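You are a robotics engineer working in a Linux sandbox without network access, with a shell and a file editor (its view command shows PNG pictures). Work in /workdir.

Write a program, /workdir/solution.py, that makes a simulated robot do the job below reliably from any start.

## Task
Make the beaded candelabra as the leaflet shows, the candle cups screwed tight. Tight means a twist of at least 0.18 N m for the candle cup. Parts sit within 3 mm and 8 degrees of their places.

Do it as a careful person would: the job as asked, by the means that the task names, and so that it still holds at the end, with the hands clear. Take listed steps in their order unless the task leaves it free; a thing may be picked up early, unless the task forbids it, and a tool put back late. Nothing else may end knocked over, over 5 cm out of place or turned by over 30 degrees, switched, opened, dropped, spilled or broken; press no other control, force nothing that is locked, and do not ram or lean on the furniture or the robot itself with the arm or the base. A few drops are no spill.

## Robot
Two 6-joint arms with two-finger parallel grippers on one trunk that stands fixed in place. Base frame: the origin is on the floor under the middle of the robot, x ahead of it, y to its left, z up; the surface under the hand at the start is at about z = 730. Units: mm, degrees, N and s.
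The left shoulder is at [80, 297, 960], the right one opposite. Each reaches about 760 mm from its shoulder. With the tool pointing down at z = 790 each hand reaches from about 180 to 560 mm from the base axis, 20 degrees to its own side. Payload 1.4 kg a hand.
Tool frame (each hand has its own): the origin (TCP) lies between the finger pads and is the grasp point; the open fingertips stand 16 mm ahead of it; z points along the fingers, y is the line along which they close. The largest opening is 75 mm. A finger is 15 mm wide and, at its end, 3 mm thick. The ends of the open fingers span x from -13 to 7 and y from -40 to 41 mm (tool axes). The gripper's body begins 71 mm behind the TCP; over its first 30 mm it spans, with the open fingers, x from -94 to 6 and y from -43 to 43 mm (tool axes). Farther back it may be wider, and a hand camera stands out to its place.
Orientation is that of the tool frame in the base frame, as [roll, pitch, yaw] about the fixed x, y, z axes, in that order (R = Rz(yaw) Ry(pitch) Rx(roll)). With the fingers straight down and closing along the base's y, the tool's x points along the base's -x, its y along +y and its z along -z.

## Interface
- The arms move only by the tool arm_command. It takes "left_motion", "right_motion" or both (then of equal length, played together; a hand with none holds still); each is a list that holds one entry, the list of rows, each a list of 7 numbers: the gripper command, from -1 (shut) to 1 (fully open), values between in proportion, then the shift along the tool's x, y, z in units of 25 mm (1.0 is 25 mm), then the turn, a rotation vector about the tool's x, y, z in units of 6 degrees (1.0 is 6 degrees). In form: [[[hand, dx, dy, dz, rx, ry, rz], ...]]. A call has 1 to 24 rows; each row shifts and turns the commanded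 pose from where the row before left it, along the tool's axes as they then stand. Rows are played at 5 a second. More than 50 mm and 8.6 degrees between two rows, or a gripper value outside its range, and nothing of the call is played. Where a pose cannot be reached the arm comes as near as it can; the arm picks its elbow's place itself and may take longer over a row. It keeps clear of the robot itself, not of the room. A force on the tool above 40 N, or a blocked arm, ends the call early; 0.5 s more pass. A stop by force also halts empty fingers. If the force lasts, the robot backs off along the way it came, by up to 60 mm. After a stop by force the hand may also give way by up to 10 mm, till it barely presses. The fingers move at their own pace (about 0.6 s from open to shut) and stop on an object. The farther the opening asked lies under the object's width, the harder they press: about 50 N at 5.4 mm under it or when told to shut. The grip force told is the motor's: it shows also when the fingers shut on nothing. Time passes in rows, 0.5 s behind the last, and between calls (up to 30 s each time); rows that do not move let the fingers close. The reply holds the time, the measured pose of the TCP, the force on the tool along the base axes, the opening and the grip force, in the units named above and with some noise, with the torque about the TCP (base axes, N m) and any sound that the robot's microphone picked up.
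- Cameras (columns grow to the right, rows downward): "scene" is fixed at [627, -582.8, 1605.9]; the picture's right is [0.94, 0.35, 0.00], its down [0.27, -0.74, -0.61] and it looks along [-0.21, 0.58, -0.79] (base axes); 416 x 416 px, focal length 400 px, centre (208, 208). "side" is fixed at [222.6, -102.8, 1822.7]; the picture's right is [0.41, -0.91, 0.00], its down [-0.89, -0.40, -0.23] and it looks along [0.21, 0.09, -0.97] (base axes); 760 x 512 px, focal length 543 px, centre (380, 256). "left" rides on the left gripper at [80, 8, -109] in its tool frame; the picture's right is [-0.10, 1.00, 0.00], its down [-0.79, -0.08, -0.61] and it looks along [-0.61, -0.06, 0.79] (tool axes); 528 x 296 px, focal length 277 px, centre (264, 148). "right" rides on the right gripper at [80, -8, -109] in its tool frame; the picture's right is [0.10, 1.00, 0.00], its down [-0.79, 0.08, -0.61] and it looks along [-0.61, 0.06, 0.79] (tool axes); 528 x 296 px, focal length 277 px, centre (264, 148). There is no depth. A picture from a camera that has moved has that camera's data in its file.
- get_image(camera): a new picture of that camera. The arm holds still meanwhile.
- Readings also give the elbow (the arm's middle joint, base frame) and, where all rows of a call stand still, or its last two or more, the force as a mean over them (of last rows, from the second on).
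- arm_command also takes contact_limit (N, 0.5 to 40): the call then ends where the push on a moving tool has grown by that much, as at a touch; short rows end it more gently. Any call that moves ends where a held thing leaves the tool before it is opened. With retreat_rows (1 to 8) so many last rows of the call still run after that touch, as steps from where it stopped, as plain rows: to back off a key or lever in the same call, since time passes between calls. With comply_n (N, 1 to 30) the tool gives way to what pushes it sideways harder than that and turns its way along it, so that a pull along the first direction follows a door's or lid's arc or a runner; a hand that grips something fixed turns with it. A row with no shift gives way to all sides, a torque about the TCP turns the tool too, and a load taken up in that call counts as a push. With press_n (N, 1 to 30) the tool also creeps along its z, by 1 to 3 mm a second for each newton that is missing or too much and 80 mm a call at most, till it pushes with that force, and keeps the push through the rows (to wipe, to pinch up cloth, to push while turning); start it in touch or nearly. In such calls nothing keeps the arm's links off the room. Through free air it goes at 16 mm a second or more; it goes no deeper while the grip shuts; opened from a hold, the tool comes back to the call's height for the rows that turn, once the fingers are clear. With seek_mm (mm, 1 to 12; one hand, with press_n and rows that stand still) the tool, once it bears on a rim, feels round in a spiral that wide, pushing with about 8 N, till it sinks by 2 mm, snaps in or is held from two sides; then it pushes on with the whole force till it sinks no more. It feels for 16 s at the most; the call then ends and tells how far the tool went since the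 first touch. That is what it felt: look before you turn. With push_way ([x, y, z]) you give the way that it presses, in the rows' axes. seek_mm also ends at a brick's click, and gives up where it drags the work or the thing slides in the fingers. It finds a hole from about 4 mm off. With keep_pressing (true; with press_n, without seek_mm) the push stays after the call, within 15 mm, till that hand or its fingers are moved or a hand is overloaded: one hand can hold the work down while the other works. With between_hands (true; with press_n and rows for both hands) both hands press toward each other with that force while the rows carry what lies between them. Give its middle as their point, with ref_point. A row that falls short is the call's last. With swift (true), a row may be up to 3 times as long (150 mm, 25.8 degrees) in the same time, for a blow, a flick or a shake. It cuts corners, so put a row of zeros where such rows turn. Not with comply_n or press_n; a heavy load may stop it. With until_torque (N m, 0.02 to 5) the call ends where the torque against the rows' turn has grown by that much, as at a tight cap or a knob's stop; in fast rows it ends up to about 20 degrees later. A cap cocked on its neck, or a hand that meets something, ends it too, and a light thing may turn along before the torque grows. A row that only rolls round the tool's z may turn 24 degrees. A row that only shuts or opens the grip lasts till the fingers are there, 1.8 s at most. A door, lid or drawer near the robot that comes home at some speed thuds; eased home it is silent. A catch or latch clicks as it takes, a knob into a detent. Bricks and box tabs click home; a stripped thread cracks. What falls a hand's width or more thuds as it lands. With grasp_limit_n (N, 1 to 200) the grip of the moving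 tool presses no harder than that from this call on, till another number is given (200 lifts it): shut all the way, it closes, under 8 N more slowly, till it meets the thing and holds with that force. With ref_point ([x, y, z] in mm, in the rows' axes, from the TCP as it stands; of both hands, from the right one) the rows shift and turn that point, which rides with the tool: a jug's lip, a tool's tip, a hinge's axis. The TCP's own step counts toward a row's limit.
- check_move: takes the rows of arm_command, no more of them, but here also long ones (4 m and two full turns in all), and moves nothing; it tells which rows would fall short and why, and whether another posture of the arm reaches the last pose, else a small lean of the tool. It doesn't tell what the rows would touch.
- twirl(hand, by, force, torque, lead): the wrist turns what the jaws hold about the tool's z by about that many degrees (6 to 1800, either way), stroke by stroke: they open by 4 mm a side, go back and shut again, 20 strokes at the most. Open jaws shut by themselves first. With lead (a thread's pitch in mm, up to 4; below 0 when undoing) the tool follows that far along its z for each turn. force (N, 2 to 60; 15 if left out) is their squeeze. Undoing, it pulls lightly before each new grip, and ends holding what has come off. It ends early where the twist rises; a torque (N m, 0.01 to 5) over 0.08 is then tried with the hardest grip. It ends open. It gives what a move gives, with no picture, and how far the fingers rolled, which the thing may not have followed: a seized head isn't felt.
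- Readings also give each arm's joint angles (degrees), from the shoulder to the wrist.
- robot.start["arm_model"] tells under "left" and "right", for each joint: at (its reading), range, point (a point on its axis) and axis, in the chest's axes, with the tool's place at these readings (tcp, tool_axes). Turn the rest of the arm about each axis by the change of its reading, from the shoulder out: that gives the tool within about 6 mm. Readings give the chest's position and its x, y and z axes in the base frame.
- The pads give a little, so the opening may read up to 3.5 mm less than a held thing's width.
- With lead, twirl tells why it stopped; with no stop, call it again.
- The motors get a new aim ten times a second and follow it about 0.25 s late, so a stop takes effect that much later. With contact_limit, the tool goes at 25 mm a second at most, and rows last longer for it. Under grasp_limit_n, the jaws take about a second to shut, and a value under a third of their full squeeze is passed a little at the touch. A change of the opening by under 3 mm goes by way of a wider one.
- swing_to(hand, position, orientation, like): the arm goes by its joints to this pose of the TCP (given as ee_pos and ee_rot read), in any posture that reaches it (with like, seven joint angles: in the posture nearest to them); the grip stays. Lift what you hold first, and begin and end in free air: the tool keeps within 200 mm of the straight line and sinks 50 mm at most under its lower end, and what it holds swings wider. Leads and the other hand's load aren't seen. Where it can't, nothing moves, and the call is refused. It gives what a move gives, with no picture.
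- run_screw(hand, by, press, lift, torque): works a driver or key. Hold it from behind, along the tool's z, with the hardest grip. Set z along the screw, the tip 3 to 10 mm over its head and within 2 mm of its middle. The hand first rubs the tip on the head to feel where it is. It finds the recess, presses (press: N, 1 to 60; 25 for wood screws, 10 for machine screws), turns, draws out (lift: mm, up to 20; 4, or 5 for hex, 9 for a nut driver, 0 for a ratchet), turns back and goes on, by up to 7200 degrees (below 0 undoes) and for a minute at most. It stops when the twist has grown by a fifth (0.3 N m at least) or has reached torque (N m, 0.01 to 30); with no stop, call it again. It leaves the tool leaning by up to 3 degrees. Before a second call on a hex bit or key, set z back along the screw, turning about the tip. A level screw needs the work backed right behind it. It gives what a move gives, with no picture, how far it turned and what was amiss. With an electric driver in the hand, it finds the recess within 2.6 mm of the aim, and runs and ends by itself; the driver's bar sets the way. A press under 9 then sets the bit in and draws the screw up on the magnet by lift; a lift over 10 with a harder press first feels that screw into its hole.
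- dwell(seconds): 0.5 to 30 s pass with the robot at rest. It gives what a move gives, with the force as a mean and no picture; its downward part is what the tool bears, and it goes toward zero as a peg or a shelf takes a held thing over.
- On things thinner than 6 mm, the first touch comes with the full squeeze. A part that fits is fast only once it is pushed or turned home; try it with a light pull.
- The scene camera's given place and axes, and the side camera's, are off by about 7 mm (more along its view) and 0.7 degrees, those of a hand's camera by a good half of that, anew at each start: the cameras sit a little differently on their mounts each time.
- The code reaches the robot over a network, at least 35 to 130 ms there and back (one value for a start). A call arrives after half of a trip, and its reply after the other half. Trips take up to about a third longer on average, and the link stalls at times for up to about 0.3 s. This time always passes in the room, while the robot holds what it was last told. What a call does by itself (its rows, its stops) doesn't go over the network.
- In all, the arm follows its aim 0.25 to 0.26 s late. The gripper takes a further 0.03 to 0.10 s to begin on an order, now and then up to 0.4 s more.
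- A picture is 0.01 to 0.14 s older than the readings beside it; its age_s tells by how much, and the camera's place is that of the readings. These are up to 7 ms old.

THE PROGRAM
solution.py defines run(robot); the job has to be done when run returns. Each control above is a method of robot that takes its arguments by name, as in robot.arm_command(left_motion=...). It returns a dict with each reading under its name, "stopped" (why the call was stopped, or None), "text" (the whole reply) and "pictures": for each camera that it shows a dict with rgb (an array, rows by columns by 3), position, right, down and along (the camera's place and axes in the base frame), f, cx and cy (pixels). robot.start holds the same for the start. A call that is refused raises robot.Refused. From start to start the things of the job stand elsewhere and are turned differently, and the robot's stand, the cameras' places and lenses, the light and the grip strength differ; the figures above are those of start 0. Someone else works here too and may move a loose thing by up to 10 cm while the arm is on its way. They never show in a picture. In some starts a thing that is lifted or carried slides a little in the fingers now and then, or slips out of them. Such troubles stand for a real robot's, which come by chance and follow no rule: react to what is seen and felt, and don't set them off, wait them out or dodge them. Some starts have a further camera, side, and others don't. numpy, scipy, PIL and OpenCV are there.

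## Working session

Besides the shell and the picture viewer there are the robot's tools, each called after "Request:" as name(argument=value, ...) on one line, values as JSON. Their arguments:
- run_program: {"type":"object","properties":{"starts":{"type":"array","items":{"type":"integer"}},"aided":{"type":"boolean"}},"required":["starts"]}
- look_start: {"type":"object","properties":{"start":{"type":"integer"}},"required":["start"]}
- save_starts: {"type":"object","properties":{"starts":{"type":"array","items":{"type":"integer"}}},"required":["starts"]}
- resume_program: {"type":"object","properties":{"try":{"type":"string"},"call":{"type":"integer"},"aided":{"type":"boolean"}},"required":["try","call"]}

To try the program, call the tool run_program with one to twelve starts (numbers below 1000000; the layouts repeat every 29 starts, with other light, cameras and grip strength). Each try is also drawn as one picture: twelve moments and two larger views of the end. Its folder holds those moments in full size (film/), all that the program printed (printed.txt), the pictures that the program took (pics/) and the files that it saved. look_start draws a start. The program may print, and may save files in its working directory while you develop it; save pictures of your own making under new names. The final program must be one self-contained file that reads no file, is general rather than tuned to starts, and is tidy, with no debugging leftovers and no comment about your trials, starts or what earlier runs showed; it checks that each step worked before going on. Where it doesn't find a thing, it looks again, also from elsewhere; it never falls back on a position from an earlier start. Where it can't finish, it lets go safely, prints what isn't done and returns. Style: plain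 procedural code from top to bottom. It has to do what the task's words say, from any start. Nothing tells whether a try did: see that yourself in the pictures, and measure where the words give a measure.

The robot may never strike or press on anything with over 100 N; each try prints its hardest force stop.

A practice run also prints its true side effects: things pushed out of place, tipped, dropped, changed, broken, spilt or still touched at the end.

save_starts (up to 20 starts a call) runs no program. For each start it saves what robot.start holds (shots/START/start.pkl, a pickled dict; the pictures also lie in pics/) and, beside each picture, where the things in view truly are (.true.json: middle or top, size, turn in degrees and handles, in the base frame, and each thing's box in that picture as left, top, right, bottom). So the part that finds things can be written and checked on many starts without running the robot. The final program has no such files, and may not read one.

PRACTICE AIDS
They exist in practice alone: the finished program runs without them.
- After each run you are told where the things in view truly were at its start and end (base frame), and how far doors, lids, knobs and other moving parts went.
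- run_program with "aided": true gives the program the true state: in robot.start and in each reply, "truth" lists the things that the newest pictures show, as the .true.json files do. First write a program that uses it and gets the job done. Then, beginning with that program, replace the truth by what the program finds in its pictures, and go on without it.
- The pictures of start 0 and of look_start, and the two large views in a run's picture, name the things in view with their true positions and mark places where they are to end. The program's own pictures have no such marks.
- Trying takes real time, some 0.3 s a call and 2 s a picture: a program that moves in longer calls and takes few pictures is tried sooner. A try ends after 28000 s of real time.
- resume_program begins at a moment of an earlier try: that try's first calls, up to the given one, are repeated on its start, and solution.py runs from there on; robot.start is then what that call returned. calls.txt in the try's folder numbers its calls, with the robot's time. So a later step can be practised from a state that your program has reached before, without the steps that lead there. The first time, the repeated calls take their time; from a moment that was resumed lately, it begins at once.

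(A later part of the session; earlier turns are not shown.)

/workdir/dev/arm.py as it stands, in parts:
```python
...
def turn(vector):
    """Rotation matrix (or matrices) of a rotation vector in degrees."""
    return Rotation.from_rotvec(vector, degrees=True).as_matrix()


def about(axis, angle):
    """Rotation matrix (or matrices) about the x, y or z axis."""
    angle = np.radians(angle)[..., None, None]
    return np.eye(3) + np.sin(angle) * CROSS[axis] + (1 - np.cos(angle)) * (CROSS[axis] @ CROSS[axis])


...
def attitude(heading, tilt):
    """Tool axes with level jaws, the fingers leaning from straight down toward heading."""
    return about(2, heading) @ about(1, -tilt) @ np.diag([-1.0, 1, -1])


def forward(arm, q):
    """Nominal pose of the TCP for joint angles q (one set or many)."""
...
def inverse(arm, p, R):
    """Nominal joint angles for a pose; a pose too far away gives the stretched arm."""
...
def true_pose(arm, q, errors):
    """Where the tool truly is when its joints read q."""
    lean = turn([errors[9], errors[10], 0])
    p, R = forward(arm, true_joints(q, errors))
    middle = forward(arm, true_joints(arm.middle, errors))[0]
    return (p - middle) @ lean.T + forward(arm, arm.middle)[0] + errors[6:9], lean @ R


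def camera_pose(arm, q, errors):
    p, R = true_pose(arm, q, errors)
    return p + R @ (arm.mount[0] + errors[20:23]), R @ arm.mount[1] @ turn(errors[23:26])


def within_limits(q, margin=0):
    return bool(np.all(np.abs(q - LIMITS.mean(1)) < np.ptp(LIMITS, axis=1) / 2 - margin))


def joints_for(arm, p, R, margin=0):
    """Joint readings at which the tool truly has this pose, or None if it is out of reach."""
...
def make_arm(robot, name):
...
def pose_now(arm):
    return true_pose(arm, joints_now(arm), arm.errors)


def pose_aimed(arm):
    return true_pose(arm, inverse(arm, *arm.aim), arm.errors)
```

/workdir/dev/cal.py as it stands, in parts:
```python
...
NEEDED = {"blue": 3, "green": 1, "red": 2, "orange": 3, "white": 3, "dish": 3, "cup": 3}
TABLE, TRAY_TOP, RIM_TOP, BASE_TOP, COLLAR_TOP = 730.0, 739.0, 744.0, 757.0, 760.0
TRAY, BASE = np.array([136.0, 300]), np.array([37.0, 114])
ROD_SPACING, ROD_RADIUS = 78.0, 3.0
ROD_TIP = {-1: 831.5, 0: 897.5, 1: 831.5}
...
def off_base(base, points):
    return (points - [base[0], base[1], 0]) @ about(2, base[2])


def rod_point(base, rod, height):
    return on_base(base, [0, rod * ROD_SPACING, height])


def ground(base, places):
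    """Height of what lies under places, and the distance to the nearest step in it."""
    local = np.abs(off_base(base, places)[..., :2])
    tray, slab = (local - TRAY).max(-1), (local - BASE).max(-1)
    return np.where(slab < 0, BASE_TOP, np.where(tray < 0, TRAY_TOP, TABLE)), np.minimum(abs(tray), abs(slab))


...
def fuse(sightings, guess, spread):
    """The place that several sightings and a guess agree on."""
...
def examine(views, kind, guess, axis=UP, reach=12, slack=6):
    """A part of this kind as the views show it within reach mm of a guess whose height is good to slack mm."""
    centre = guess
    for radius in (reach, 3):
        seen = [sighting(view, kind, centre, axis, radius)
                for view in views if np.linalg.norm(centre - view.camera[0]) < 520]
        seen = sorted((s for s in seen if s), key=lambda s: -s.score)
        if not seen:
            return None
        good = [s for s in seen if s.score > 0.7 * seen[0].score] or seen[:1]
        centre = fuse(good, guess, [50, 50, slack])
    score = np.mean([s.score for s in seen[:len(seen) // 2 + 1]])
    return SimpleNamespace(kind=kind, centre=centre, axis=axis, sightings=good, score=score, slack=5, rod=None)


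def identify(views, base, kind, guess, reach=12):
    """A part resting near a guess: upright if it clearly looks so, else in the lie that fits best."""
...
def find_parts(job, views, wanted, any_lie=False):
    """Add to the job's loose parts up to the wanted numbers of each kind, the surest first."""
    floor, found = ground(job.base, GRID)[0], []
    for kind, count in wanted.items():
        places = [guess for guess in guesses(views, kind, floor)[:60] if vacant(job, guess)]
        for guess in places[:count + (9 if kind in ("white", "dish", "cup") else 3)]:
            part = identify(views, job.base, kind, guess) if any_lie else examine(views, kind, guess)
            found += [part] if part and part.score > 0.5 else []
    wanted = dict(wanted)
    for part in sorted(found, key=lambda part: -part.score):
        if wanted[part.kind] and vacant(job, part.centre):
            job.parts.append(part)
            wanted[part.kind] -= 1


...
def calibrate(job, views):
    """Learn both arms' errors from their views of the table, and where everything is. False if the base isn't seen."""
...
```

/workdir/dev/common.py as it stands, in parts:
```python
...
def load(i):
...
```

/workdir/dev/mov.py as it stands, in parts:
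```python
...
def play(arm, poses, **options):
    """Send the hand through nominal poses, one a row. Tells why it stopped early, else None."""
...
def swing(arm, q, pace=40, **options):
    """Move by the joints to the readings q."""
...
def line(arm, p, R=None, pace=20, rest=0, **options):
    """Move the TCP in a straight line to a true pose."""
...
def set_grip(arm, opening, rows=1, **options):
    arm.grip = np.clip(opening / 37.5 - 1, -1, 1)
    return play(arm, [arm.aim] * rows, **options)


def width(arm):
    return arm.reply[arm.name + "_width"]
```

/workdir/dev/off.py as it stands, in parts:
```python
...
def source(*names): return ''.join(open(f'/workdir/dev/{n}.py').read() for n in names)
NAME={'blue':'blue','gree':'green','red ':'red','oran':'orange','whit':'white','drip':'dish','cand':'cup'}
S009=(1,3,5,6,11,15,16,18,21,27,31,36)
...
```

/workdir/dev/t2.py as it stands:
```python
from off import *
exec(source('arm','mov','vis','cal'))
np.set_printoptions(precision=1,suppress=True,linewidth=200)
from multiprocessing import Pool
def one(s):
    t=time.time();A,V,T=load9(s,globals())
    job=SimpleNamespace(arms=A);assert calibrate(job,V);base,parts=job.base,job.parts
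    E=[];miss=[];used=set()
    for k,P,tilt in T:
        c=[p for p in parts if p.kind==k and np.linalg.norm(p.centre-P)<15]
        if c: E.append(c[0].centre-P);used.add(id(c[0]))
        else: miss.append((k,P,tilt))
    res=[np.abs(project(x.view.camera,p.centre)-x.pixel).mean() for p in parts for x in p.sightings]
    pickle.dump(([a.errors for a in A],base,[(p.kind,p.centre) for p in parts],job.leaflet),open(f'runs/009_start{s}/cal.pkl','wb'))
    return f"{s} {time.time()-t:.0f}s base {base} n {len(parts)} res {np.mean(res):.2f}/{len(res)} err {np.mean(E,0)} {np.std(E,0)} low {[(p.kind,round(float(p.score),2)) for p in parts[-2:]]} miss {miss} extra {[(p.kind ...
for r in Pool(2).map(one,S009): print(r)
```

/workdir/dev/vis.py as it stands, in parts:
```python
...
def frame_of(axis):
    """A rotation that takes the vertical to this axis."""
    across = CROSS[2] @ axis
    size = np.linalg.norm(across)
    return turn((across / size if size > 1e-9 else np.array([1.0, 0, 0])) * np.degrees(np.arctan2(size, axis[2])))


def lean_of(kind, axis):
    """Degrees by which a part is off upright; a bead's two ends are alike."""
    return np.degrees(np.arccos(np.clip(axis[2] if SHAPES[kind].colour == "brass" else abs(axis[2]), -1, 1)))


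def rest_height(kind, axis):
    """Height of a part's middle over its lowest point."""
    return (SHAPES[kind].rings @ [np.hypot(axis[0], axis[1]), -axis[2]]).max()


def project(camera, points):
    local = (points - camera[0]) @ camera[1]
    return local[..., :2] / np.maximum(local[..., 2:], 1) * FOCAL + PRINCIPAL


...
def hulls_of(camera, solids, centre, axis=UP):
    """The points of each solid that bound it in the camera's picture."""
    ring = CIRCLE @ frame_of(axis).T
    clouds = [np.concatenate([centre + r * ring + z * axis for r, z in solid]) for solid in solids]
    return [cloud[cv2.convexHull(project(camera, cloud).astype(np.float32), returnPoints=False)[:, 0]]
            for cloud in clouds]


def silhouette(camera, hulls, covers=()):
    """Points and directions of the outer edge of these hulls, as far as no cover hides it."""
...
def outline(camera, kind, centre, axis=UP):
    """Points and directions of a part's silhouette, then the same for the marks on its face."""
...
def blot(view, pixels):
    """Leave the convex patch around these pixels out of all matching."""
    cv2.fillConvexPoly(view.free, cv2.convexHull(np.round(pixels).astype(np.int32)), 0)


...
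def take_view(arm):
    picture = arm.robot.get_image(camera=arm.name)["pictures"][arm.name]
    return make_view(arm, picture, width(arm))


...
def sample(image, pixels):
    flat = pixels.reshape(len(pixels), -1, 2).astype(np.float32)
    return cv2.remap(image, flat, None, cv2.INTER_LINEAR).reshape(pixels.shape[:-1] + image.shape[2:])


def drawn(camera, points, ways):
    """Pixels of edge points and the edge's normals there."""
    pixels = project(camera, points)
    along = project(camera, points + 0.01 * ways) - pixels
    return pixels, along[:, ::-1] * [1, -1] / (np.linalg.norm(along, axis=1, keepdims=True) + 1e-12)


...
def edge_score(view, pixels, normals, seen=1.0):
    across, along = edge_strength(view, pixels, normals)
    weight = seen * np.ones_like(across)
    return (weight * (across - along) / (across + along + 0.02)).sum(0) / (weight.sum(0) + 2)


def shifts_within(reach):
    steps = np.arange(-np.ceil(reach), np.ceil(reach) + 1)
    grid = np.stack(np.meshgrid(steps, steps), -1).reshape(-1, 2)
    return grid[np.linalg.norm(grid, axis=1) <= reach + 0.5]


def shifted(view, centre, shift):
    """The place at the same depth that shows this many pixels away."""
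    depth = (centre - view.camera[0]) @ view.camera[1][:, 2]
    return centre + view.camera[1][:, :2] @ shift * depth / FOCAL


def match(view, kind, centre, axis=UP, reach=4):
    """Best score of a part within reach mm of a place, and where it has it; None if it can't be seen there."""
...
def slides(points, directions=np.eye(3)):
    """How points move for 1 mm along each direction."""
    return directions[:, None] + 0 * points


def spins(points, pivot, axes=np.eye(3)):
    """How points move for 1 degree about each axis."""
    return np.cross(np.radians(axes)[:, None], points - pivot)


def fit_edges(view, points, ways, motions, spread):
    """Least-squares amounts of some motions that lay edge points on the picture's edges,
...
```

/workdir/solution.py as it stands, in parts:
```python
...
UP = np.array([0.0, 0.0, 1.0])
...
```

```bash
cd /workdir; sed -i 's/places\[:count + (9 if kind in ("white", "dish", "cup") else 3)\]/places[:count + {"white": 16, "dish": 9, "cup": 9}.get(kind, 3)]/' dev/cal.py
cat > dev/plan.py <<'E'


# ---------------------------------------------------------------- keeping clear

def hand_spheres(opening, load=0):
    """The gripper, its camera, the wrist and a load of this radius as spheres in the tool frame."""
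    spheres = [(80, 0, -109, 15), (60, 0, -107, 12), (40, 0, -105, 12), (20, 0, -103, 12), (1.5, 0, 10, load)]
    spheres += [(x, y, z, 16) for x in (-79, -55, -32, -8) for y in (-28, 0, 28) for z in (-80, -95)]
    spheres += [(-44, 0, z, 42) for z in (-125, -160, -200, -240)]
    for z in (13, 8, 2, -5, -13, -22, -32, -44, -57):
        r = max(np.interp(z, [-56, -10, 15], [12, 3.5, 1]), 2)
        front = np.interp(z, [-38, -34, 15], [-60, -42, -5])
        for x in np.linspace(front + r, 6 - r, int((6 - front) / (2.2 * r)) + 1):
            spheres += [(x, side * (opening / 2 + r), z, r) for side in (1, -1)]
    spheres = np.array(spheres, float)
    return spheres[spheres[:, 3] > 0]


def stack_top(job, rod):
    return COLLAR_TOP + sum(2 * SHAPES[kind].half for kind in job.stacks[rod])


def obstacles(job, but=None):
    """All that stands on the table but one part or one rod's stack, as upright rounded boxes in the
    candelabra's frame: x, y, half length, half width, rounding and top."""
    front, right, left = job.leaflet
    boxes = [(0, 0, *TRAY, 0, TRAY_TOP), (0, 0, *BASE, 0, BASE_TOP)]
    for side in (1, -1):
        boxes += [(side * (TRAY[0] - 2), 0, 2, TRAY[1], 0, RIM_TOP), (0, side * (TRAY[1] - 2), TRAY[0], 2, 0, RIM_TOP)]
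    for back, top in ((0, 750), (12, 800), (25, 860), (40, 920), (55, 1040)):
        boxes.append((front + back + 100, (left + right) / 2, 100, (left - right) / 2, 0, top))
    for rod, stack in job.stacks.items():
        boxes.append((0, rod * ROD_SPACING, 0, 0, ROD_RADIUS, ROD_TIP[rod]))
        if rod != but and stack:
            boxes.append((0, rod * ROD_SPACING, 0, 0, max(SHAPES[kind].radius for kind in stack), stack_top(job, rod)))
    for part in job.parts:
        if part is not but:
            form = SHAPES[part.kind]
            radius = form.radius if abs(part.axis[2]) > 0.9 else np.hypot(form.radius, form.half)
            top = part.centre[2] + rest_height(part.kind, -part.axis)
            boxes.append((*off_base(job.base, part.centre)[:2], 0, 0, radius, top))
    return np.array(boxes, float)


def clearance(job, poses, spheres, boxes):
    """For each pose of the tool, the least gap between its spheres and the boxes or the bounds of the work space."""
    p, R = (np.array(column) for column in zip(*poses))
    centres = p[:, None] + spheres[:, :3] @ np.swapaxes(R, 1, 2)
    local = off_base(job.base, centres)[:, :, None]
    beside = np.linalg.norm(np.maximum(np.abs(local[..., :2] - boxes[:, :2]) - boxes[:, 2:4], 0), axis=-1) - boxes[:, 4]
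    gaps = np.hypot(np.maximum(beside, 0), np.maximum(local[..., 2] - boxes[:, 5], 0)).min(-1)
    low = centres[..., 2] < 930
    bounds = np.where(low, np.minimum(centres[..., 0] - 140, 570 - np.abs(centres[..., 1])), 100)
    return (np.minimum(gaps, bounds) - spheres[:, 3]).min(-1)


def heading_of(R):
    return np.degrees(np.arctan2(-R[0, 1], R[1, 1]))


def ahead_of(R):
    """The level direction in which the tool faces."""
    return about(2, heading_of(R))[:, 0]


def bearing(arm, place):
    return np.degrees(np.arctan2(place[1] - arm.shoulder[1], place[0] - arm.shoulder[0]))


def raised(arm, q):
    """Joint readings for the same attitude above everything, drawn back as far as the reach demands."""
    p, R = true_pose(arm, q, arm.errors)
    inward = about(2, bearing(arm, p))[:, 0]
    ways = (joints_for(arm, np.append(p[:2], max(p[2], height)) - back * inward, R)
            for height in (965, 900, 850) for back in range(0, 160, 25))
    return next((way for way in ways if way is not None), q)


def travel(job, arm, q, load=0):
    """Swing to joint readings by the first route that keeps clear, else by the clearest."""
    start, spheres, boxes = inverse(arm, *arm.aim), hand_spheres(width(arm), load), obstacles(job)
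    first, last = raised(arm, start), raised(arm, q)
    routes = []
    for stops in ([q], [(start + first) / 2, q], [(q + last) / 2, q], [first, q], [last, q], [first, last, q]):
        path = np.concatenate([np.linspace(a, b, 25) for a, b in zip([start] + stops, stops)])
        p, R = true_pose(arm, path, arm.errors)
        gaps = np.minimum(clearance(job, zip(p, R), spheres, boxes), p[:, 2] - TABLE - 25)
        gone = np.append(0, np.cumsum(np.linalg.norm(np.diff(p, axis=0), axis=1)))
        wanted = np.minimum(20, np.minimum(gaps[0] - 4 + 0.15 * gone, gaps[-1] - 4 + 0.15 * (gone[-1] - gone)))
        routes.append((min((gaps - wanted).min(), 0), stops))
        if routes[-1][0] == 0:
            break
    for stop in max(routes, key=lambda route: route[0])[1]:
        halt = swing(arm, stop)
        if halt:
            return halt
    return None


# ---------------------------------------------------------------- choosing how to take and bring a part

TILTS = (20, 26, 32, 38, 43, 48, 52, 56)
BACK_TILTS = (-40, -33)
HEADING_STEPS = (0, 12, -12, 24, -24, 36, -36, 50, -50, 65, -65, 80, -80)


def jaw_gap(kind):
    return 2 * SHAPES[kind].radius + 15


def grip_offset(kind, axis, tilt, floor=True):
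    """Where a part's middle lies from the TCP, in the axes of a tool of heading 0 that keeps its fingertips and
    camera just off the floor; None if the pads can't reach down to it."""
    c, s = np.cos(np.radians(tilt)), np.sin(np.radians(tilt))
    hold = SHAPES[kind].hold * axis
    lowest = max(15.5 * c + 6.5 * abs(s) + 1.5, 80 * s - 109 * c + 17)
    depth = max(7, (lowest - rest_height(kind, axis) - hold[2] - 1.5 * s) / c) if floor else 7
    return None if depth > 14 else attitude(0, tilt) @ [1.5, 0, depth] - hold


def grasp_pose(part, heading, tilt, lift=0):
    offset = grip_offset(part.kind, part.axis @ about(2, heading), tilt)
    return None if offset is None else (part.centre - about(2, heading) @ offset + lift * UP, attitude(heading, tilt))


def hover_pose(p, R):
    return p + 40 * UP - 15 * ahead_of(R), R


def effort(tilt, swerve, gap):
    """A cost for a way of holding the tool: steep or flat, turned aside, or close to other things."""
    return abs(tilt - 35) / 12 + (swerve / 40) ** 2 + max(12 - gap, 0) ** 2 / 25 + 30 * (gap < 0.5)


def reachable(arm, poses):
    return all(joints_for(arm, p, R, margin=1) is not None for p, R in poses)


def grasps(job, arm, part, tilt, headings):
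    """Ways of this arm to take a part at a tilt, the cheapest first."""
    boxes = obstacles(job, but=part)
    boxes = boxes[boxes[:, 5] > ground(job.base, part.centre)[0] + 1]
    radial = bearing(arm, part.centre)
    ways = [SimpleNamespace(arm=arm, part=part, heading=heading, tilt=tilt, lift=lift,
                            pose=grasp_pose(part, heading, tilt, lift))
            for heading in headings for lift in (0, 5)[:1 + (rest_height(part.kind, part.axis) > 9)]]
    ways = [way for way in ways if way.pose and within_limits(inverse(arm, *way.pose), -3)]
    if not ways:
        return
    spheres = hand_spheres(jaw_gap(part.kind))
    gaps = np.minimum(clearance(job, [way.pose for way in ways], spheres, boxes),
                      clearance(job, [hover_pose(*way.pose) for way in ways], spheres, boxes))
    for way, gap in zip(ways, gaps):
        way.cost = effort(tilt, (way.heading - radial + 180) % 360 - 180, gap) + way.lift / 2
    for way in sorted(ways, key=lambda way: way.cost):
        if way.cost < 30 and reachable(arm, [way.pose, hover_pose(*way.pose)]):
            yield way


def seat_height(job, kind, rod):
    """Height of a part's middle once it is in its place."""
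    return ROD_TIP[rod] + CUP_SEAT if kind == "cup" else stack_top(job, rod) + SHAPES[kind].half


CUP_SEAT = 7.5


def rod_pose(job, rod, height, heading, tilt, offset):
    return rod_point(job.base, rod, height) - about(2, heading) @ offset, attitude(heading, tilt)


def threading(job, arm, kind, rod, tilt):
    """The cheapest way of this arm to bring a part held at this tilt down a rod, or None."""
    offset, radial = grip_offset(kind, UP, tilt), bearing(arm, rod_point(job.base, rod, 0))
    if offset is None:
        return None
    top = ROD_TIP[rod] + SHAPES[kind].half
    heights = (top + 14, top, max(top - 25, seat_height(job, kind, rod)))
    spheres, boxes, ways = hand_spheres(jaw_gap(kind)), obstacles(job, but=rod), []
    for swerve in HEADING_STEPS[:9]:
        poses = [rod_pose(job, rod, height, radial + swerve, tilt, offset) for height in heights]
        if kind == "cup":
            poses.append(rod_pose(job, rod, heights[-1], radial + swerve - 40, tilt, offset))
        if within_limits(inverse(arm, *poses[0]), -3):
            ways.append(SimpleNamespace(heading=radial + swerve, poses=poses,
                                        cost=effort(tilt, swerve, clearance(job, poses, spheres, boxes).min() + 2)))
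    ways = sorted((way for way in ways if way.cost < 30), key=lambda way: way.cost)
    return next((way for way in ways if reachable(arm, way.poses)), None)


def awkwardness(kind, axis):
    """A cost for letting a part go with this axis: it comes to stand, lies, stands on its head, or tumbles."""
    lean = lean_of(kind, axis)
    if lean < (10 if kind == "cup" else 20):
        return lean / 8
    if abs(lean - 90) < 10:
        return 15 + abs(lean - 90) / 8
    return 30 if lean > 170 else 60


def plan_direct(job, kind, rod):
    """The cheapest way to take a standing part of this kind straight to the rod, or None."""
    plans = []
    for arm, tilt in itertools.product(job.arms, TILTS):
        onto = threading(job, arm, kind, rod, tilt)
        for part in job.parts if onto else []:
            if part.kind == kind and lean_of(kind, part.axis) < 20:
                way = next(grasps(job, arm, part, tilt, bearing(arm, part.centre) + np.array(HEADING_STEPS)), None)
                if way:
                    way.onto = onto
                    way.cost += onto.cost + 0.5 * (arm is not job.busy) - rod * part.centre[1] / 100 + 5 * part.failures
                    plans.append(way)
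    return min(plans, key=lambda way: way.cost, default=None)


def plan_shift(job, kind):
    """The cheapest way to take a part of this kind in order to stand it up or bring it nearer, or None."""
    plans = []
    for part, arm in itertools.product([part for part in job.parts if part.kind == kind], job.arms):
        lying = abs(part.axis[2]) < 0.5
        headings = bearing(arm, part.centre) + np.array(HEADING_STEPS)
        if lying:
            headings = np.degrees(np.arctan2(part.axis[1], part.axis[0])) + np.array([0, 90, 180, 270])
        for tilt in TILTS + BACK_TILTS:
            for way in itertools.islice(grasps(job, arm, part, tilt, headings), 4 if lying else 1):
                held = part.axis @ way.pose[1]
                way.cost += 5 * part.failures + min(awkwardness(kind, attitude(0, other) @ held)
                                                    for other in TILTS[:-1] + BACK_TILTS)
                way.onto = None
                plans.append(way)
    return min(plans, key=lambda way: way.cost, default=None)


def plan_put(job, arm, held):
    """The best pose in which to set the held part down within both arms' reach, or None."""
    spots = [np.array([x, y, 0.0]) for x in range(310, 480, 20) for y in range(-200, 201, 25)]
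    spots = [spot for spot in spots if ground(job.base, spot)[1] > 38
             and all(np.hypot(*(spot - part.centre)[:2]) > 60 for part in job.parts)]
    ways = []
    for tilt in sorted({*TILTS[:-1], *BACK_TILTS, min(held.tilt, 52)}):
        cost = awkwardness(held.kind, attitude(0, tilt) @ held.axis)
        for spot, swerve in itertools.product(spots, range(-90, 91, 30)):
            R = attitude(bearing(arm, spot) + swerve, tilt)
            foot = -R @ held.axis
            askew = 1 - (foot[0] if held.kind == "cup" or held.kind == "dish" else abs(foot[0]))
            ways.append((cost + 4 * askew * (abs(foot[2]) < 0.5) + (swerve / 60) ** 2 + abs(spot[1]) / 80
                         + abs(spot[0] - 390) / 150, spot, R))
    spheres, boxes = hand_spheres(jaw_gap(held.kind)), obstacles(job)
    for _, spot, R in sorted(ways, key=lambda way: way[0]):
        floor = ground(job.base, spot)[0]
        pose = (spot + (floor + rest_height(held.kind, R @ held.axis)) * UP - R @ held.centre, R)
        poses = [pose, hover_pose(*pose)]
        if reachable(arm, poses) and clearance(job, poses, spheres, boxes[boxes[:, 5] > floor + 1]).min() > 6:
            return pose
    return None
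E
cat > dev/sv.py <<'E'


# ---------------------------------------------------------------- looking

# Looks over the table by the left hand (mirrored for the right): swing and reach
# from the shoulder, height, heading and tilt.
SURVEY = [(25, 250, 960, 18, 0), (12, 430, 950, 20, 18), (15, 430, 900, -35, 25), (0, 460, 950, -55, 24),
          (-3, 500, 960, 2, 24), (-25, 490, 960, -5, 22), (-44, 470, 960, -2, 26), (-32, 390, 960, -32, 6),
          (-28, 360, 880, -25, 32), (-12, 320, 880, 14, 20), (-45, 290, 950, -62, 0), (-15, 230, 950, -10, 0),
          (10, 300, 930, -60, 0)]
PARKED = (22, 290, 960, 22, 5)


def station(arm, swing_angle, reach, height, heading, tilt):
    p = about(2, swing_angle * arm.side) @ [reach, 0, height] + arm.shoulder * [1, 1, 0]
    return inverse(arm, p, attitude(heading * arm.side, tilt))


def survey(job, shift):
    """Views of the whole table from both hands; shift varies the places they are taken from."""
    views = []
    for arm in job.arms:
        swing(arm, station(arm, *PARKED))
    for arm in job.arms:
        for stop in SURVEY:
            swing(arm, station(arm, *np.add(stop, [4 * shift, -15 * shift, 5 * shift, 8 * shift, 0])))
            views.append(take_view(arm))
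        swing(arm, station(arm, *PARKED))
    return views


def engage(job, arm):
    """Give the table to this arm, and park the other."""
    if job.busy and job.busy is not arm:
        travel(job, job.busy, station(job.busy, *PARKED))
    job.busy = arm


def candelabra_hulls(job, camera):
    """Hulls of the collars, the rods and all that is on them."""
    hulls = []
    for rod, stack in job.stacks.items():
        height = COLLAR_TOP
        hulls += hulls_of(camera, SHAPES["collar"].solids, rod_point(job.base, rod, height - SHAPES["collar"].half))
        for kind in stack:
            middle = ROD_TIP[rod] + CUP_SEAT if kind == "cup" else height + SHAPES[kind].half
            hulls += hulls_of(camera, SHAPES[kind].solids, rod_point(job.base, rod, middle))
            height = middle + SHAPES[kind].half
        if "dish" not in stack:
            hulls += hulls_of(camera, [[(ROD_RADIUS, height), (ROD_RADIUS, ROD_TIP[rod])]], rod_point(job.base, rod, 0))
    return hulls


def missing(job):
    """How many parts of each kind are neither on a rod nor known to lie somewhere."""
    have = [part.kind for part in job.parts] + [kind for stack in job.stacks.values() for kind in stack]
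    return {kind: count - have.count(kind) for kind, count in NEEDED.items() if count > have.count(kind)}


def search(job, near):
    """Look for the missing parts, first from where a place shows best, then from everywhere else."""
    def remoteness(stop):
        camera = camera_pose(*stop, stop[0].errors)
        aside = (np.abs(project(camera, near) - [PRINCIPAL[0], 70]) / [PRINCIPAL[0], 90]).max()
        return np.linalg.norm(near - camera[0]) + 300 * max(aside, 0.5) + 60 * (stop[0] is not job.busy)

    stops = sorted(((arm, station(arm, *stop)) for arm in job.arms for stop in SURVEY), key=remoteness)
    views = []
    for first, last in ((0, 3), (3, 8), (8, len(stops))):
        for arm, q in sorted(stops[first:last], key=lambda stop: (stop[0] is not job.busy, stop[1][0])):
            engage(job, arm)
            arm.grip = 1.0
            travel(job, arm, q)
            views.append(take_view(arm))
            for hull in candelabra_hulls(job, views[-1].camera):
                blot(views[-1], project(views[-1].camera, hull))
        find_parts(job, views, missing(job), any_lie=True)
        if not missing(job):
            return


def look_closely(job, arm, part):
    """The part as the hand's camera now shows it, near where it was last seen; None if it isn't there."""
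    seen = identify([take_view(arm)], job.base, part.kind, part.centre)
    if seen is None or seen.score < 0.45:
        return None
    if np.linalg.norm(seen.centre - part.centre) < 4:
        seen.centre = fuse(seen.sightings, np.append(part.centre[:2], seen.centre[2]), [1.2, 1.2, 0.5])
    seen.failures = part.failures
    return seen


def see_held(view, held):
    """Correct where the held part sits in the tool frame, and its axis. Tells how sure the picture is of it."""
    p, R = view.tool
    centre, axis = p + R @ held.centre, R @ held.axis
    leans = [(0, 0)] + [(x, y) for x, y in 15 * CIRCLE[::6, :2]] + [(x, y) for x, y in 30 * CIRCLE[::6, :2]]
    trials = [(match(view, held.kind, centre, turn([*lean, 0]) @ axis, 8), lean) for lean in leans]
    trials = [(found[0] - 0.04 * any(lean), found[1], lean) for found, lean in trials if found]
    if not trials:
        return 0
    score, place, lean = max(trials, key=lambda trial: trial[0])
    axis, slid = turn([*lean, 0]) @ axis, any(lean) or np.linalg.norm(place - centre) > 3
    points, ways = (np.concatenate(column) for column in zip(*outline(view.camera, held.kind, place, axis)))
    directions = frame_of((place - view.camera[0]) / np.linalg.norm(place - view.camera[0])).T
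    motions = np.concatenate([slides(points, directions), spins(points, place, np.eye(3)[:2])])
    step = fit_edges(view, points, ways, motions, [3, 3, 2.5, 6, 6] if slid else [3, 3, 0.6, 1, 1])[0]
    held.centre, held.axis = (place + step[:3] @ directions - p) @ R, turn([*step[3:], 0]) @ axis @ R
    return score


def see_rod(job, view, rod, held):
    """Where a rod's tip is as this view shows the candelabra, and how sure the picture is of it."""
    p, R = view.tool
    tip = rod_point(job.base, rod, ROD_TIP[rod])
    covers = hulls_of(view.camera, SHAPES[held.kind].solids, p + R @ held.centre, R @ held.axis)
    points, ways = silhouette(view.camera, candelabra_hulls(job, view.camera), covers)
    pixels, normals = drawn(view.camera, points, ways)
    shifts = shifts_within(7)
    scores = edge_score(view, pixels[:, None] + shifts, normals, sample(view.free, pixels[:, None] + shifts))
    move = shifted(view, tip, shifts[scores.argmax()]) - tip
    motions = np.concatenate([slides(points), spins(points, tip)])
    step = fit_edges(view, points + move, ways, motions, [1, 1, 1, 0.2, 0.2, 0.2])[0]
    return tip + move + step[:3], scores.max()
E
cat > dev/job.py <<'E'


# ---------------------------------------------------------------- handling

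# The leaflet's steps 2 to 9, as parts and their rods (1 left, 0 middle, -1 right).
STEPS = [("blue", 1), ("blue", -1), ("green", 0), ("white", 1), ("white", -1), ("white", 0),
         ("orange", 1), ("orange", -1), ("red", 0), ("orange", 0), ("red", 0), ("blue", 0),
         ("dish", 1), ("dish", -1), ("dish", 0), ("cup", 1), ("cup", -1), ("cup", 0)]
# Places to try round the seen one when a hole misses the rod: ahead and aside, in steps.
PROBES = [(0, 0), (1, 0), (-1, 0), (2, 0), (-2, 0), (0.5, 0.8), (0.5, -0.8), (-0.5, 0.8), (-0.5, -0.8), (3, 0), (-3, 0)]
TIGHT = 0.25


def holding(arm, kind):
    return width(arm) > 1.6 * min(SHAPES[kind].radius, SHAPES[kind].half) and arm.grip < 0


def steer(arm, point, goal, **options):
    """Move so that a point of the tool frame comes to a goal, allowing for how the arm now trails its aim."""
    p, R = pose_now(arm)
    return line(arm, pose_aimed(arm)[0] + goal - p - R @ point, **options)


def sink(arm, depth, force, pace=5):
    """Go straight down until something is touched. Tells whether it was."""
    return bool(line(arm, pose_aimed(arm)[0] - depth * UP, pace=pace, contact_limit=force))


def withdraw(arm, up, back):
    p, R = pose_aimed(arm)
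    return line(arm, p + up * UP - back * ahead_of(R), pace=15)


def take(job, way):
    """Take a part as planned. Gives it as held, or None after noting what is different."""
    arm, part = way.arm, way.part
    engage(job, arm)
    arm.grip = jaw_gap(part.kind) / 37.5 - 1
    travel(job, arm, joints_for(arm, *hover_pose(*way.pose)))
    seen = look_closely(job, arm, part)
    job.parts = [other for other in job.parts if other is not part] + [seen] * bool(seen)
    if seen is None:
        search(job, part.centre)
        return None
    pose = grasp_pose(seen, way.heading, way.tilt, way.lift)
    if np.linalg.norm(seen.centre - part.centre) > 7 or abs(seen.axis @ part.axis) < 0.95 or pose is None:
        return None
    p, R = pose
    seen.failures += 1
    halt = line(arm, p + 4 * UP, R, pace=5, contact_limit=15 + 5 * seen.failures) or steer(arm, np.zeros(3), p)
    if not halt:
        set_grip(arm, 0)
        if holding(arm, part.kind) and width(arm) < 2 * SHAPES[part.kind].radius + 3:
            p, R = pose_now(arm)
            job.parts.pop()
            job.held = SimpleNamespace(kind=part.kind, centre=(seen.centre - p) @ R * [1, 0, 1], axis=seen.axis @ R,
                                       tilt=way.tilt, failures=seen.failures)
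            withdraw(arm, 40, 15)
            return job.held
    set_grip(arm, jaw_gap(part.kind))
    withdraw(arm, 40, 15)
    return None


def let_go(job, arm, held, up, back):
    set_grip(arm, jaw_gap(held.kind), rows=2)
    job.held = None
    withdraw(arm, up, back)


def put_down(job, arm, held):
    """Set the held part down where both arms reach it, upright if that can be done."""
    pose = plan_put(job, arm, held)
    if pose is not None:
        travel(job, arm, joints_for(arm, *hover_pose(*pose)), load=24)
        if holding(arm, held.kind):
            line(arm, pose[0] + 10 * UP, pose[1], pace=10)
    if holding(arm, held.kind):
        sink(arm, 14 if pose else pose_now(arm)[0][2] - TABLE, 6, pace=2 if pose else 5)
    p, R = pose_now(arm)
    kept, axis = holding(arm, held.kind), R @ held.axis
    let_go(job, arm, held, 40, 15)
    if not kept:
        return search(job, np.append(p[:2], TRAY_TOP))
    axis = UP if lean_of(held.kind, axis) < 45 else np.round(axis, 1) / np.linalg.norm(np.round(axis, 1))
    centre = p + R @ held.centre
    centre[2] = ground(job.base, centre)[0] + rest_height(held.kind, axis)
    job.parts.append(SimpleNamespace(kind=held.kind, centre=centre, axis=axis, failures=0))


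def thread(job, arm, held, rod, heading):
    """Bring the held part's hole over a rod and onto its tip. Gives the tip's place, or None if it didn't go on."""
    form, R = SHAPES[held.kind], attitude(heading, held.tilt)
    tip, ahead = rod_point(job.base, rod, ROD_TIP[rod]), ahead_of(R)
    p = tip + (form.half + 12) * UP - R @ held.centre
    entry = joints_for(arm, p + 12 * UP - 25 * ahead, R)
    if entry is None or travel(job, arm, entry, load=24) or line(arm, p, R, pace=10):
        return None
    for count, probe in enumerate(PROBES):
        if not holding(arm, held.kind):
            return None
        view = take_view(arm)
        if see_held(view, held) < 0.3 or lean_of(held.kind, R @ held.axis) > 9:
            return None
        tip, sure = see_rod(job, view, rod, held)
        if sure < 0.2:
            job.doubt = True
            return None
        foot = held.centre - form.half * held.axis * np.sign((R @ held.axis)[2])
        goal = tip + about(2, heading) @ [*probe, 0] * (1.4 if held.kind == "cup" else 1.9)
        for height in (8, 5, 3.5, 2.5):
            steer(arm, foot, goal + height * UP)
            p, R_now = pose_now(arm)
            if height < 6 and np.hypot(*(p + R_now @ foot - goal)[:2]) < 0.4:
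                break
        sink(arm, height + 10, 8 + count / 2, pace=2)
        p, R_now = pose_now(arm)
        if (tip - p - R_now @ foot)[2] > 3.5 and holding(arm, held.kind):
            return tip
        line(arm, pose_aimed(arm)[0] + (tip + 14 * UP - p - R_now @ foot) * UP, pace=8)
    return None


def lower(job, arm, held, rod, tip):
    """Take a threaded part down its rod as far as the hand has room, and let it go."""
    p, R = pose_now(arm)
    seat = seat_height(job, held.kind, rod) + tip[2] - ROD_TIP[rod]
    depths = np.linspace(0, max((p + R @ held.centre)[2] - seat - 1, 0), 30)
    gaps = clearance(job, [(p - depth * UP, R) for depth in depths], hand_spheres(jaw_gap(held.kind)),
                     obstacles(job, but=rod))
    depth = depths[max(np.cumprod(gaps > min(4, gaps[0] - 1)).sum() - 1, 0)]
    if depth > 1.5:
        sink(arm, depth, 12)
    let_go(job, arm, held, 5, 35)


def height_seen(job, arm, kind, rod):
    """How far above its place a part shows on a rod, or None if it doesn't show there."""
    view, seat = take_view(arm), seat_height(job, kind, rod)
    heights = np.arange(seat, ROD_TIP[rod] + SHAPES[kind].half, 4)
    found = [match(view, kind, rod_point(job.base, rod, height), reach=3) for height in heights]
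    score, centre = max((f for f in found if f), key=lambda f: f[0], default=(0, None))
    return centre[2] - seat if score > 0.3 else None


def stroke_plan(job, arm, rod, tilt, offset, heading):
    """The run of headings round one at which the hand can hold a cup on its rod, in falling order."""
    heights = seat_height(job, "cup", rod) + np.array([0, 6])
    spheres, boxes, run = hand_spheres(jaw_gap("cup")), obstacles(job, but=rod), []
    for way in (1, -1):
        for count in range(way < 0, 9):
            poses = [rod_pose(job, rod, height, heading + 8 * way * count, tilt, offset) for height in heights]
            if not reachable(arm, poses) or clearance(job, poses, spheres, boxes).min() < 4:
                break
            run.append(heading + 8 * way * count)
    return sorted(run, reverse=True)


def turn_cup(arm, place, headings, tilt, offset, **options):
    """Carry the hand round a cup's axis through some headings, ending at the height of place."""
    p, R = pose_aimed(arm)
    start = p[2] + offset[2]
    path = [joints_for(arm, np.append(place[:2], height) - about(2, heading) @ offset, attitude(heading, tilt))
            for heading, height in zip(headings, np.linspace(start, place[2], len(headings)))]
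    return play(arm, [forward(arm, q) for q in itertools.takewhile(lambda q: q is not None, path)], **options)


def screw(job, arm, held, rod):
    """Turn a cup that sits on its thread, stroke by stroke, until it twice resists the tightening torque."""
    p, R = pose_now(arm)
    place, heading = p + R @ held.centre, heading_of(pose_aimed(arm)[1])
    offset = (place - p) @ about(2, heading)
    run = [other for other in stroke_plan(job, arm, rod, held.tilt, offset, heading) if other <= heading] or [heading]
    turn_cup(arm, place - 2 * UP, run, held.tilt, offset, until_torque=TIGHT)
    turned = heading - heading_of(pose_now(arm)[1])
    set_grip(arm, 38, rows=2)
    job.held = None
    radial = bearing(arm, place)
    choices = [(tilt, grip_offset("cup", UP, tilt, floor=False)) for tilt in TILTS[:-1]]
    run, tilt, offset = max(((stroke_plan(job, arm, rod, *choice, radial), *choice) for choice in choices),
                            key=lambda plan: len(plan[0]) - abs(plan[1] - held.tilt) / 30)
    line(arm, place - about(2, radial) @ offset, attitude(radial, tilt))
    stops, tight = 0, False
    while len(run) > 2 and turned < 2000 and stops < 5 and not tight:
        level = place - min(turned / 360, 4) * UP
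        heading = heading_of(pose_aimed(arm)[1])
        turn_cup(arm, level, [other for other in run[::-1] if other > heading] or run[:1], tilt, offset)
        set_grip(arm, 0)
        if not holding(arm, "cup"):
            break
        heading = heading_of(pose_now(arm)[1])
        headings = run[1:] if turned + run[0] - run[-1] < 1260 else np.arange(run[0] - 4, run[-1] - 1, -4)
        halt = turn_cup(arm, level - 1.5 * UP, headings, tilt, offset, until_torque=TIGHT)
        angle = heading - heading_of(pose_now(arm)[1])
        turned += angle
        stops = stops + 1 if halt else 0
        tight = stops > 1 and "torque" in halt and angle < 25
        set_grip(arm, 38, rows=2)
    line(arm, place - about(2, radial) @ offset, attitude(radial, tilt))
    let_go(job, arm, held, 10, 35)
    return tight


def fit_part(job, kind, rod):
    """Get one part of this kind to its place on a rod. Tells whether it is there."""
    for _ in range(14):
        if kind in missing(job) and all(part.kind != kind for part in job.parts):
            search(job, rod_point(job.base, rod, TRAY_TOP))
        way = plan_direct(job, kind, rod) or plan_shift(job, kind)
        if way is None:
            return False
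        arm, held = way.arm, take(job, way)
        if held is None:
            continue
        tip = thread(job, arm, held, rod, way.onto.heading) if way.onto else None
        if tip is None:
            put_down(job, arm, held)
            continue
        if kind == "cup":
            done = screw(job, arm, held, rod)
        else:
            lower(job, arm, held, rod, tip)
            done = True
        height_seen(job, arm, kind, rod)
        job.stacks[rod].append(kind)
        return done
    return False


def run(robot):
    job = SimpleNamespace(arms=[make_arm(robot, name) for name in ("left", "right")], busy=None, held=None,
                          stacks={rod: [] for rod in ROD_TIP})
    if not any(calibrate(job, survey(job, shift)) for shift in (0, 1)):
        print("Not done: the candelabra's base was not found.")
        return
    for kind, rod in STEPS:
        if not fit_part(job, kind, rod):
            print("Not done:", kind, rod)
            break
    engage(job, None)
E
sed -i 's/sightings=good, score=score, slack=5, rod=None)/sightings=good, score=score, slack=5, rod=None,\n                           failures=0)/' dev/cal.py
cat > dev/t3.py <<'E'
# plan all layouts offline
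from off import *
exec(source('arm','mov','vis','cal','plan','sv','job'))
np.set_printoptions(precision=0,suppress=True,linewidth=200)
from multiprocessing import Pool
def one(s):
    rob=SimpleNamespace(start=common.load(s)[0]);A=[make_arm(rob,n) for n in('left','right')]
    E,base,P,leaf=pickle.load(open(f'runs/009_start{s}/cal.pkl','rb'))
    for a,e in zip(A,E): a.errors=e
    job=SimpleNamespace(arms=A,busy=None,base=base,leaflet=leaf,stacks={r:[] for r in ROD_TIP},parts=[SimpleNamespace(kind=k,centre=c,axis=UP,failures=0) for k,c in P])
    o=[];t=time.time()
    for kind,rod in STEPS:
        for n in range(3):
            w=plan_direct(job,kind,rod) or plan_shift(job,kind)
            if w is None: o.append(f'NONE {kind} {[p.centre for p in job.parts if p.kind==kind]}');break
            job.parts=[p for p in job.parts if p is not w.part];job.busy=w.arm
            if w.onto:
                x=''
                if kind=='cup':
                    rad=bearing(w.arm,rod_point(base,rod,0));x=max((len(stroke_plan(job,w.arm,rod,tl,grip_offset('cup',UP,tl,False),rad)),tl) for tl in TILTS[:-1])
                o.append(f"{kind[:2]}{w.arm.name[0]}{w.tilt}/{w.heading-bearing(w.arm,w.part.centre):.0f}{'^'*(w.lift>0)}/{w.cost:.0f}{x}");break
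            p,R=w.pose;held=SimpleNamespace(kind=kind,centre=(w.part.centre-p)@R,axis=UP@R,tilt=w.tilt)
            p,R=plan_put(job,w.arm,held);w.part.centre=p+R@held.centre;job.parts.append(w.part);o.append(f'[shift {kind} t{w.tilt} {w.part.centre[:2]}]')
        job.stacks[rod].append(kind)
    return f'{s} {time.time()-t:.0f}s '+' '.join(o)
for r in Pool(2).map(one,S009): print(r)
E
python3 dev/t2.py | cut -c1-200 | grep -c 'miss \[\]'; python3 dev/t3.py
```

```text
12
1 6s bll32/0/1 blr32/0/-2 grr38/-24/2 whl32/0/-1 whr32/0/-2 whr32/0/0 orr38/-36/1 orr32/0/-4 rer32/0/0 orr32/-24/1 rer43/-24/2 bll38/24/5 dil32/0/-2 dir38/36/-0 dil38/50/3 cul32/0/2(17, 32) cur43/0/-1(17, 32) cur32/0/1(17, 52)
3 6s bll32/0/-1 bll32/0/1 grl38/0/0 whl32/0/-1 whr38/0/-2 whl38/-12/1 orl38/24/0 orr38/12/1 rer32/0/0 NONE orange [array([ 795., -201.,  742.])] rer32/0/0 blr32/0/0 dil32/0/-3 dir32/0/-2 dil32/0/1 cul32/0/-1(17, 32) cul32/0/-1(13, 32) cul32/0/0(17, 52)
5 6s bll32/0/-0 blr32/0/-1 grr32/0/0 whr32/0/-1 whr26/0/0 whl48/0/5 orl38/24/-1 orr32/0/-1 rer32/0/0 orr32/0/0 rer38/0/5 blr32/-24/1 dil38/0/-0 dir32/0/-3 dir32/0/0 cul32/0/-2(17, 32) cur32/0/-3(17, 32) cur32/0/0(17, 52)
6 6s bll32/0/-3 blr43/0/-1 grr32/0/0 whr38/0/-2 whr32/0/-3 whl43/-36/4 orl43/0/-2 orl38/36/1 rel32/0/0 orl38/-24/1 rer32/-24/4 blr32/0/0 dil32/0/-3 dil32/0/-0 NONE dish [array([755., 298., 735.])] cul32/0/-2(17, 32) cur38/0/1(17, 32) cul32/0/1(17, 52)
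11 5s bll32/0/-2 blr32/0/-2 grr32/0/0 whl32/0/-3 whr32/0/-1 whr32/0/0 orl32/0/-2 orr32/0/-1 rer32/0/0 orr38/-24/1 rel43/-24/2 bll32/0/0 dil32/0/-2 dir32/0/-2 dil48/-12/4 cul32/0/-0(17, 32) cur32/0/-0(17, 32) cur38/-12/1(15, 52)
15 5s bll38/-24/-2 blr32/0/-0 grr38/0^/6 whl32/0/-2 whl32/0/-2 whl32/0/0 orl32/0/-3 orr38/0/1 rer38/0/0 orl32/24/2 rel32/0/1 bll32/0/0 dil32/0/-4 dil32/12/0 dil32/0/0 cul32/0/-2(17, 32) cul32/12/2(17, 32) cur52/24/4(13, 52)
16 5s bll38/0/-2 blr32/0/-1 grr32/0/0 whl32/0/-3 whr48/24/1 whl32/0/1 orl32/0/-2 orr32/0/-2 rer32/0/0 NONE orange [array([763., 303., 742.])] rer38/0/1 bll38/0/3 dil32/0/-1 dir32/0/-0 dir32/0/0 cul38/0/-2(17, 32) cur32/0/-2(17, 32) cur38/0/0(15, 52)
18 6s bll32/0/1 blr32/0/-0 grr38/-24/1 whl32/0/-2 whl32/0/-0 whl32/0/0 orl32/0/-3 orr32/0/-2 rel32/-12/1 orl32/65/3 rer38/50/3 bll38/36/3 dil32/0/-2 dir38/24/1 dir38/0/0 cul38/0/-2(17, 32) cur38/0/-1(17, 32) cul38/-36/2(17, 52)
21 4s bll32/0/-1 blr32/0/-3 NONE green [array([ 691., -321.,  741.])] whl32/0/-2 whr32/0/-3 whl48/12/8 orl32/0/-3 orr32/36/-1 rer38/0/0 orl38/0/1 rel38/0/0 blr52/24/8 dil32/0/-3 dir32/0/-1 dil38/0/1 cul32/0/-0(15, 52) cur32/0/-2(15, 52) cur38/0/1(13, 52)
27 6s bll38/0/-2 blr38/65/2 grr32/0/0 whl38/24/1 whr32/0/-1 whr32/0/0 orl32/12/-1 orr32/0/-3 rer38/0/0 orr32/0/0 rer32/24/1 bll32/0/1 dil32/0/-3 dil38/0/0 dil32/0/0 cul32/0/-2(17, 32) cur38/0/-2(17, 32) cur32/0/0(17, 52)
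31 6s bll38/-36/-0 blr32/12/-3 grr32/0/0 whl32/0/-2 whr32/0/-1 whr38/0/0 orl32/24/0 orr32/0/0 rer32/0/0 orr32/0/1 rer32/0/0 bll38/0/1 dil32/0/-1 dir32/0/-0 dir32/-12/1 cur32/0/1(13, 32) cur38/0/-3(17, 32) cur32/12/1(17, 52)
36 6s bll32/0/-2 blr38/12/0 grr32/-65/4 whl32/0/-2 whl38/0/-2 whl32/0/0 orl32/0/-1 orr38/65/1 rer32/0/0 orr38/-24/1 rer32/0/0 blr32/0/0 dil32/0/0 dir32/0/0 dir32/0/0 cur32/0/4(13, 32) cur32/0/-4(17, 32) cur48/50/4(17, 52)
```

```bash
cd /workdir; python3 - <<'E'
s=open('dev/plan.py').read()
a=s.index('def grip_offset');b=s.index('def hover_pose')
s=s[:a]+'''def grip_offset(kind, axis, tilt, lift=0):
    """Where a part's middle lies from the TCP, in the axes of a tool of heading 0 that keeps its fingertips and
    camera off the floor, and lift mm more; None if the pads can't reach down to it so."""
    c, s = np.cos(np.radians(tilt)), np.sin(np.radians(tilt))
    hold = SHAPES[kind].hold * axis
    tips = 15.5 * c + 6.5 * abs(s)
    height = max(tips + 1.5, 80 * s - 109 * c + 16) + lift - rest_height(kind, axis) - hold[2]
    if height - tips > 2:
        return None
    offset = attitude(0, tilt) @ [1.5, 0, np.clip((height - 1.5 * s) / c, 7, 14)]
    offset[2] = min(offset[2], -height)
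    return offset - hold


def grasp_pose(part, heading, tilt, lift):
    offset = grip_offset(part.kind, part.axis @ about(2, heading), tilt, lift)
    return None if offset is None else (part.centre - about(2, heading) @ offset, attitude(heading, tilt))


'''+s[b:]
s=s.replace("TILTS = (20, 26, 32, 38, 43, 48, 52, 56)","TILTS = (20, 26, 32, 38, 43, 47, 50, 53, 56)")
s=s.replace('def grasps(job, arm, part, tilt, headings):','def grasps(job, arm, part, tilt, headings, lifts):')
s=s.replace("for heading in headings for lift in (0, 5)[:1 + (rest_height(part.kind, part.axis) > 9)]]","for heading in headings for lift in lifts]")
s=s.replace("way = next(grasps(job, arm, part, tilt, bearing(arm, part.centre) + np.array(HEADING_STEPS)), None)","headings = bearing(arm, part.centre) + np.array(HEADING_STEPS)\n                way = next(grasps(job, arm, part, tilt, headings, (0, 5) if SHAPES[kind].half > 9 else (0,)), None)")
s=s.replace("grasps(job, arm, part, tilt, headings), 4 if","grasps(job, arm, part, tilt, headings, (0, 2, 5, 8, 11, 13.5)), 4 if")
s=s.replace("TILTS[:-1]","TILTS[:-2]").replace("min(held.tilt, 52)","min(held.tilt, 53)")
open('dev/plan.py','w').write(s)
s=open('dev/job.py').read()
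s=s.replace('grip_offset("cup", UP, tilt, floor=False)) for tilt in TILTS[:-1]','grip_offset("cup", UP, tilt)) for tilt in TILTS[:-2]')
open('dev/job.py','w').write(s)
E
cat > dev/bases.py <<'E'
from off import *
import numpy as np,cv2
B={}
for s in range(29):
    p=common.load(s)[0]['pictures']['scene'];M=np.array([p['right'],p['down'],p['along']]).T;im=p['rgb'].astype(float)
    def col(P):
        l=(P-p['position'])@M;u=(l[:,:2]/l[:,2:]*p['f']+[p['cx'],p['cy']]).round().astype(int);u=np.clip(u,0,415);return im[u[:,1],u[:,0]]
    g=np.array([[x,y,0] for x in range(-25,26,10) for y in range(-105,106,10)])
    sc={(x,y):np.median(col(g+[x,y,757.]).sum(1))+np.mean(col(g+[x,y,757.]).sum(1)) for x in(480,530,580,630) for y in range(-155,146,50)}
    B[s]=min(sc,key=sc.get)
print(B);pickle.dump(B,open('dev/bases.pkl','wb'))
E
python3 dev/bases.py
cat > dev/t4.py <<'E'
from off import *
exec(source('arm','mov','vis','cal','plan','sv','job'))
np.set_printoptions(precision=0,suppress=True,linewidth=200)
from multiprocessing import Pool
B=pickle.load(open('dev/bases.pkl','rb'))
def one(s):
    st,T=common.load(s);rob=SimpleNamespace(start=st);A=[make_arm(rob,n) for n in('left','right')]
    base=np.array([*B[s],0.]);P=[(NAME[x['name'][:4]],np.array(x['centre'])) for x in T]
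    job=SimpleNamespace(arms=A,busy=None,base=base,leaflet=np.array([165,-150,130]),stacks={r:[] for r in ROD_TIP},parts=[SimpleNamespace(kind=k,centre=c,axis=UP,failures=0) for k,c in P])
    if s in S009: job.leaflet=pickle.load(open(f'runs/009_start{s}/cal.pkl','rb'))[3]
    o=[];t=time.time()
    for kind,rod in STEPS[:16]:
        for n in range(3):
            w=plan_direct(job,kind,rod) or plan_shift(job,kind)
            if w is None: o.append(f'NONE {kind} {[off_base(base,p.centre) for p in job.parts if p.kind==kind]}');break
            job.parts=[p for p in job.parts if p is not w.part];job.busy=w.arm
            if w.onto:
                if w.cost>6 or w.lift: o.append(f"{kind}{w.tilt}^{w.lift}/{w.cost:.0f}{off_base(base,w.part.centre)}")
                break
            p,R=w.pose;held=SimpleNamespace(kind=kind,centre=(w.part.centre-p)@R,axis=UP@R,tilt=w.tilt);o.append(f'[shift {kind} t{w.tilt}^{w.lift} {w.cost:.0f} {off_base(base,w.part.centre)}]')
            p,R=plan_put(job,w.arm,held);w.part.centre=p+R@held.centre;job.parts.append(w.part)
        job.stacks[rod].append(kind)
    return f'{s} {B[s]} {time.time()-t:.0f}s '+' '.join(o)
for r in Pool(2).map(one,range(29)): print(r)
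E
python3 dev/t4.py
```

```text
{0: (530, -5), 1: (530, -105), 2: (530, -55), 3: (530, -5), 4: (530, -55), 5: (530, -55), 6: (530, 45), 7: (530, -105), 8: (530, -55), 9: (630, -155), 10: (530, -5), 11: (530, -5), 12: (530, 45), 13: (530, 45), 14: (530, -105), 15: (530, 95), 16: (530, -5), 17: (580, -55), 18: (530, -5), 19: (530, -155), 20: (480, -55), 21: (580, -5), 22: (530, 45), 23: (630, 145), 24: (530, 45), 25: (530, -5), 26: (580, 145), 27: (530, -5), 28: (530, -5)}
0 (530, -5) 5s 
1 (530, -105) 5s orange32^0/7[  44. -311.  742.]
2 (530, -55) 5s 
3 (530, -5) 6s NONE orange [array([ 264., -194.,  742.])] [shift red t56^2 8 [  82. -308.  740.]] dish38^0/6[ -14. -320.  735.]
4 (530, -55) 5s 
5 (530, -55) 5s 
6 (530, 45) 5s dish50^0/7[224. 253. 735.]
7 (530, -105) 5s cup38^0/6[ -22. -322.  748.]
8 (530, -55) 5s 
9 (630, -155) 4s [shift dish t32^0 0 [-47. 559. 735.]] [shift cup t56^11 13 [-13.  88. 757.]]
10 (530, -5) 6s 
11 (530, -5) 6s 
12 (530, 45) 5s 
13 (530, 45) 6s 
14 (530, -105) 5s 
15 (530, 95) 6s green38^0/6[  59. -316.  746.] [shift cup t50^0 2 [ 196. -247.  748.]]
16 (530, -5) 5s NONE white [array([ 208., -242.,  736.])]
17 (580, -55) 5s NONE cup [array([ 96.,  14., 757.])]
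18 (530, -5) 6s 
19 (530, -155) 5s NONE white [array([ 32., -24., 745.])] cup38^0/7[ -39. -108.  748.]
20 (480, -55) 5s blue32^5/4[140.   9. 749.] blue56^5/10[161.  77. 749.]
21 (580, -5) 4s green56^5/10[ 111. -317.  743.]
22 (530, 45) 6s white38^0/8[  81. -316.  736.] [shift blue t26^0 5 [  42. -113.  749.]]
23 (630, 145) 4s [shift blue t32^0 0 [ -64. -519.  740.]] dish53^0/6[-21.  21. 744.] [shift cup t32^0 0 [  -7. -394.  757.]]
24 (530, 45) 5s cup43^0/9[ 192. -274.  748.]
25 (530, -5) 6s blue38^5/4[-33. 302. 749.]
26 (580, 145) 4s 
27 (530, -5) 6s 
28 (530, -5) 5s 
```

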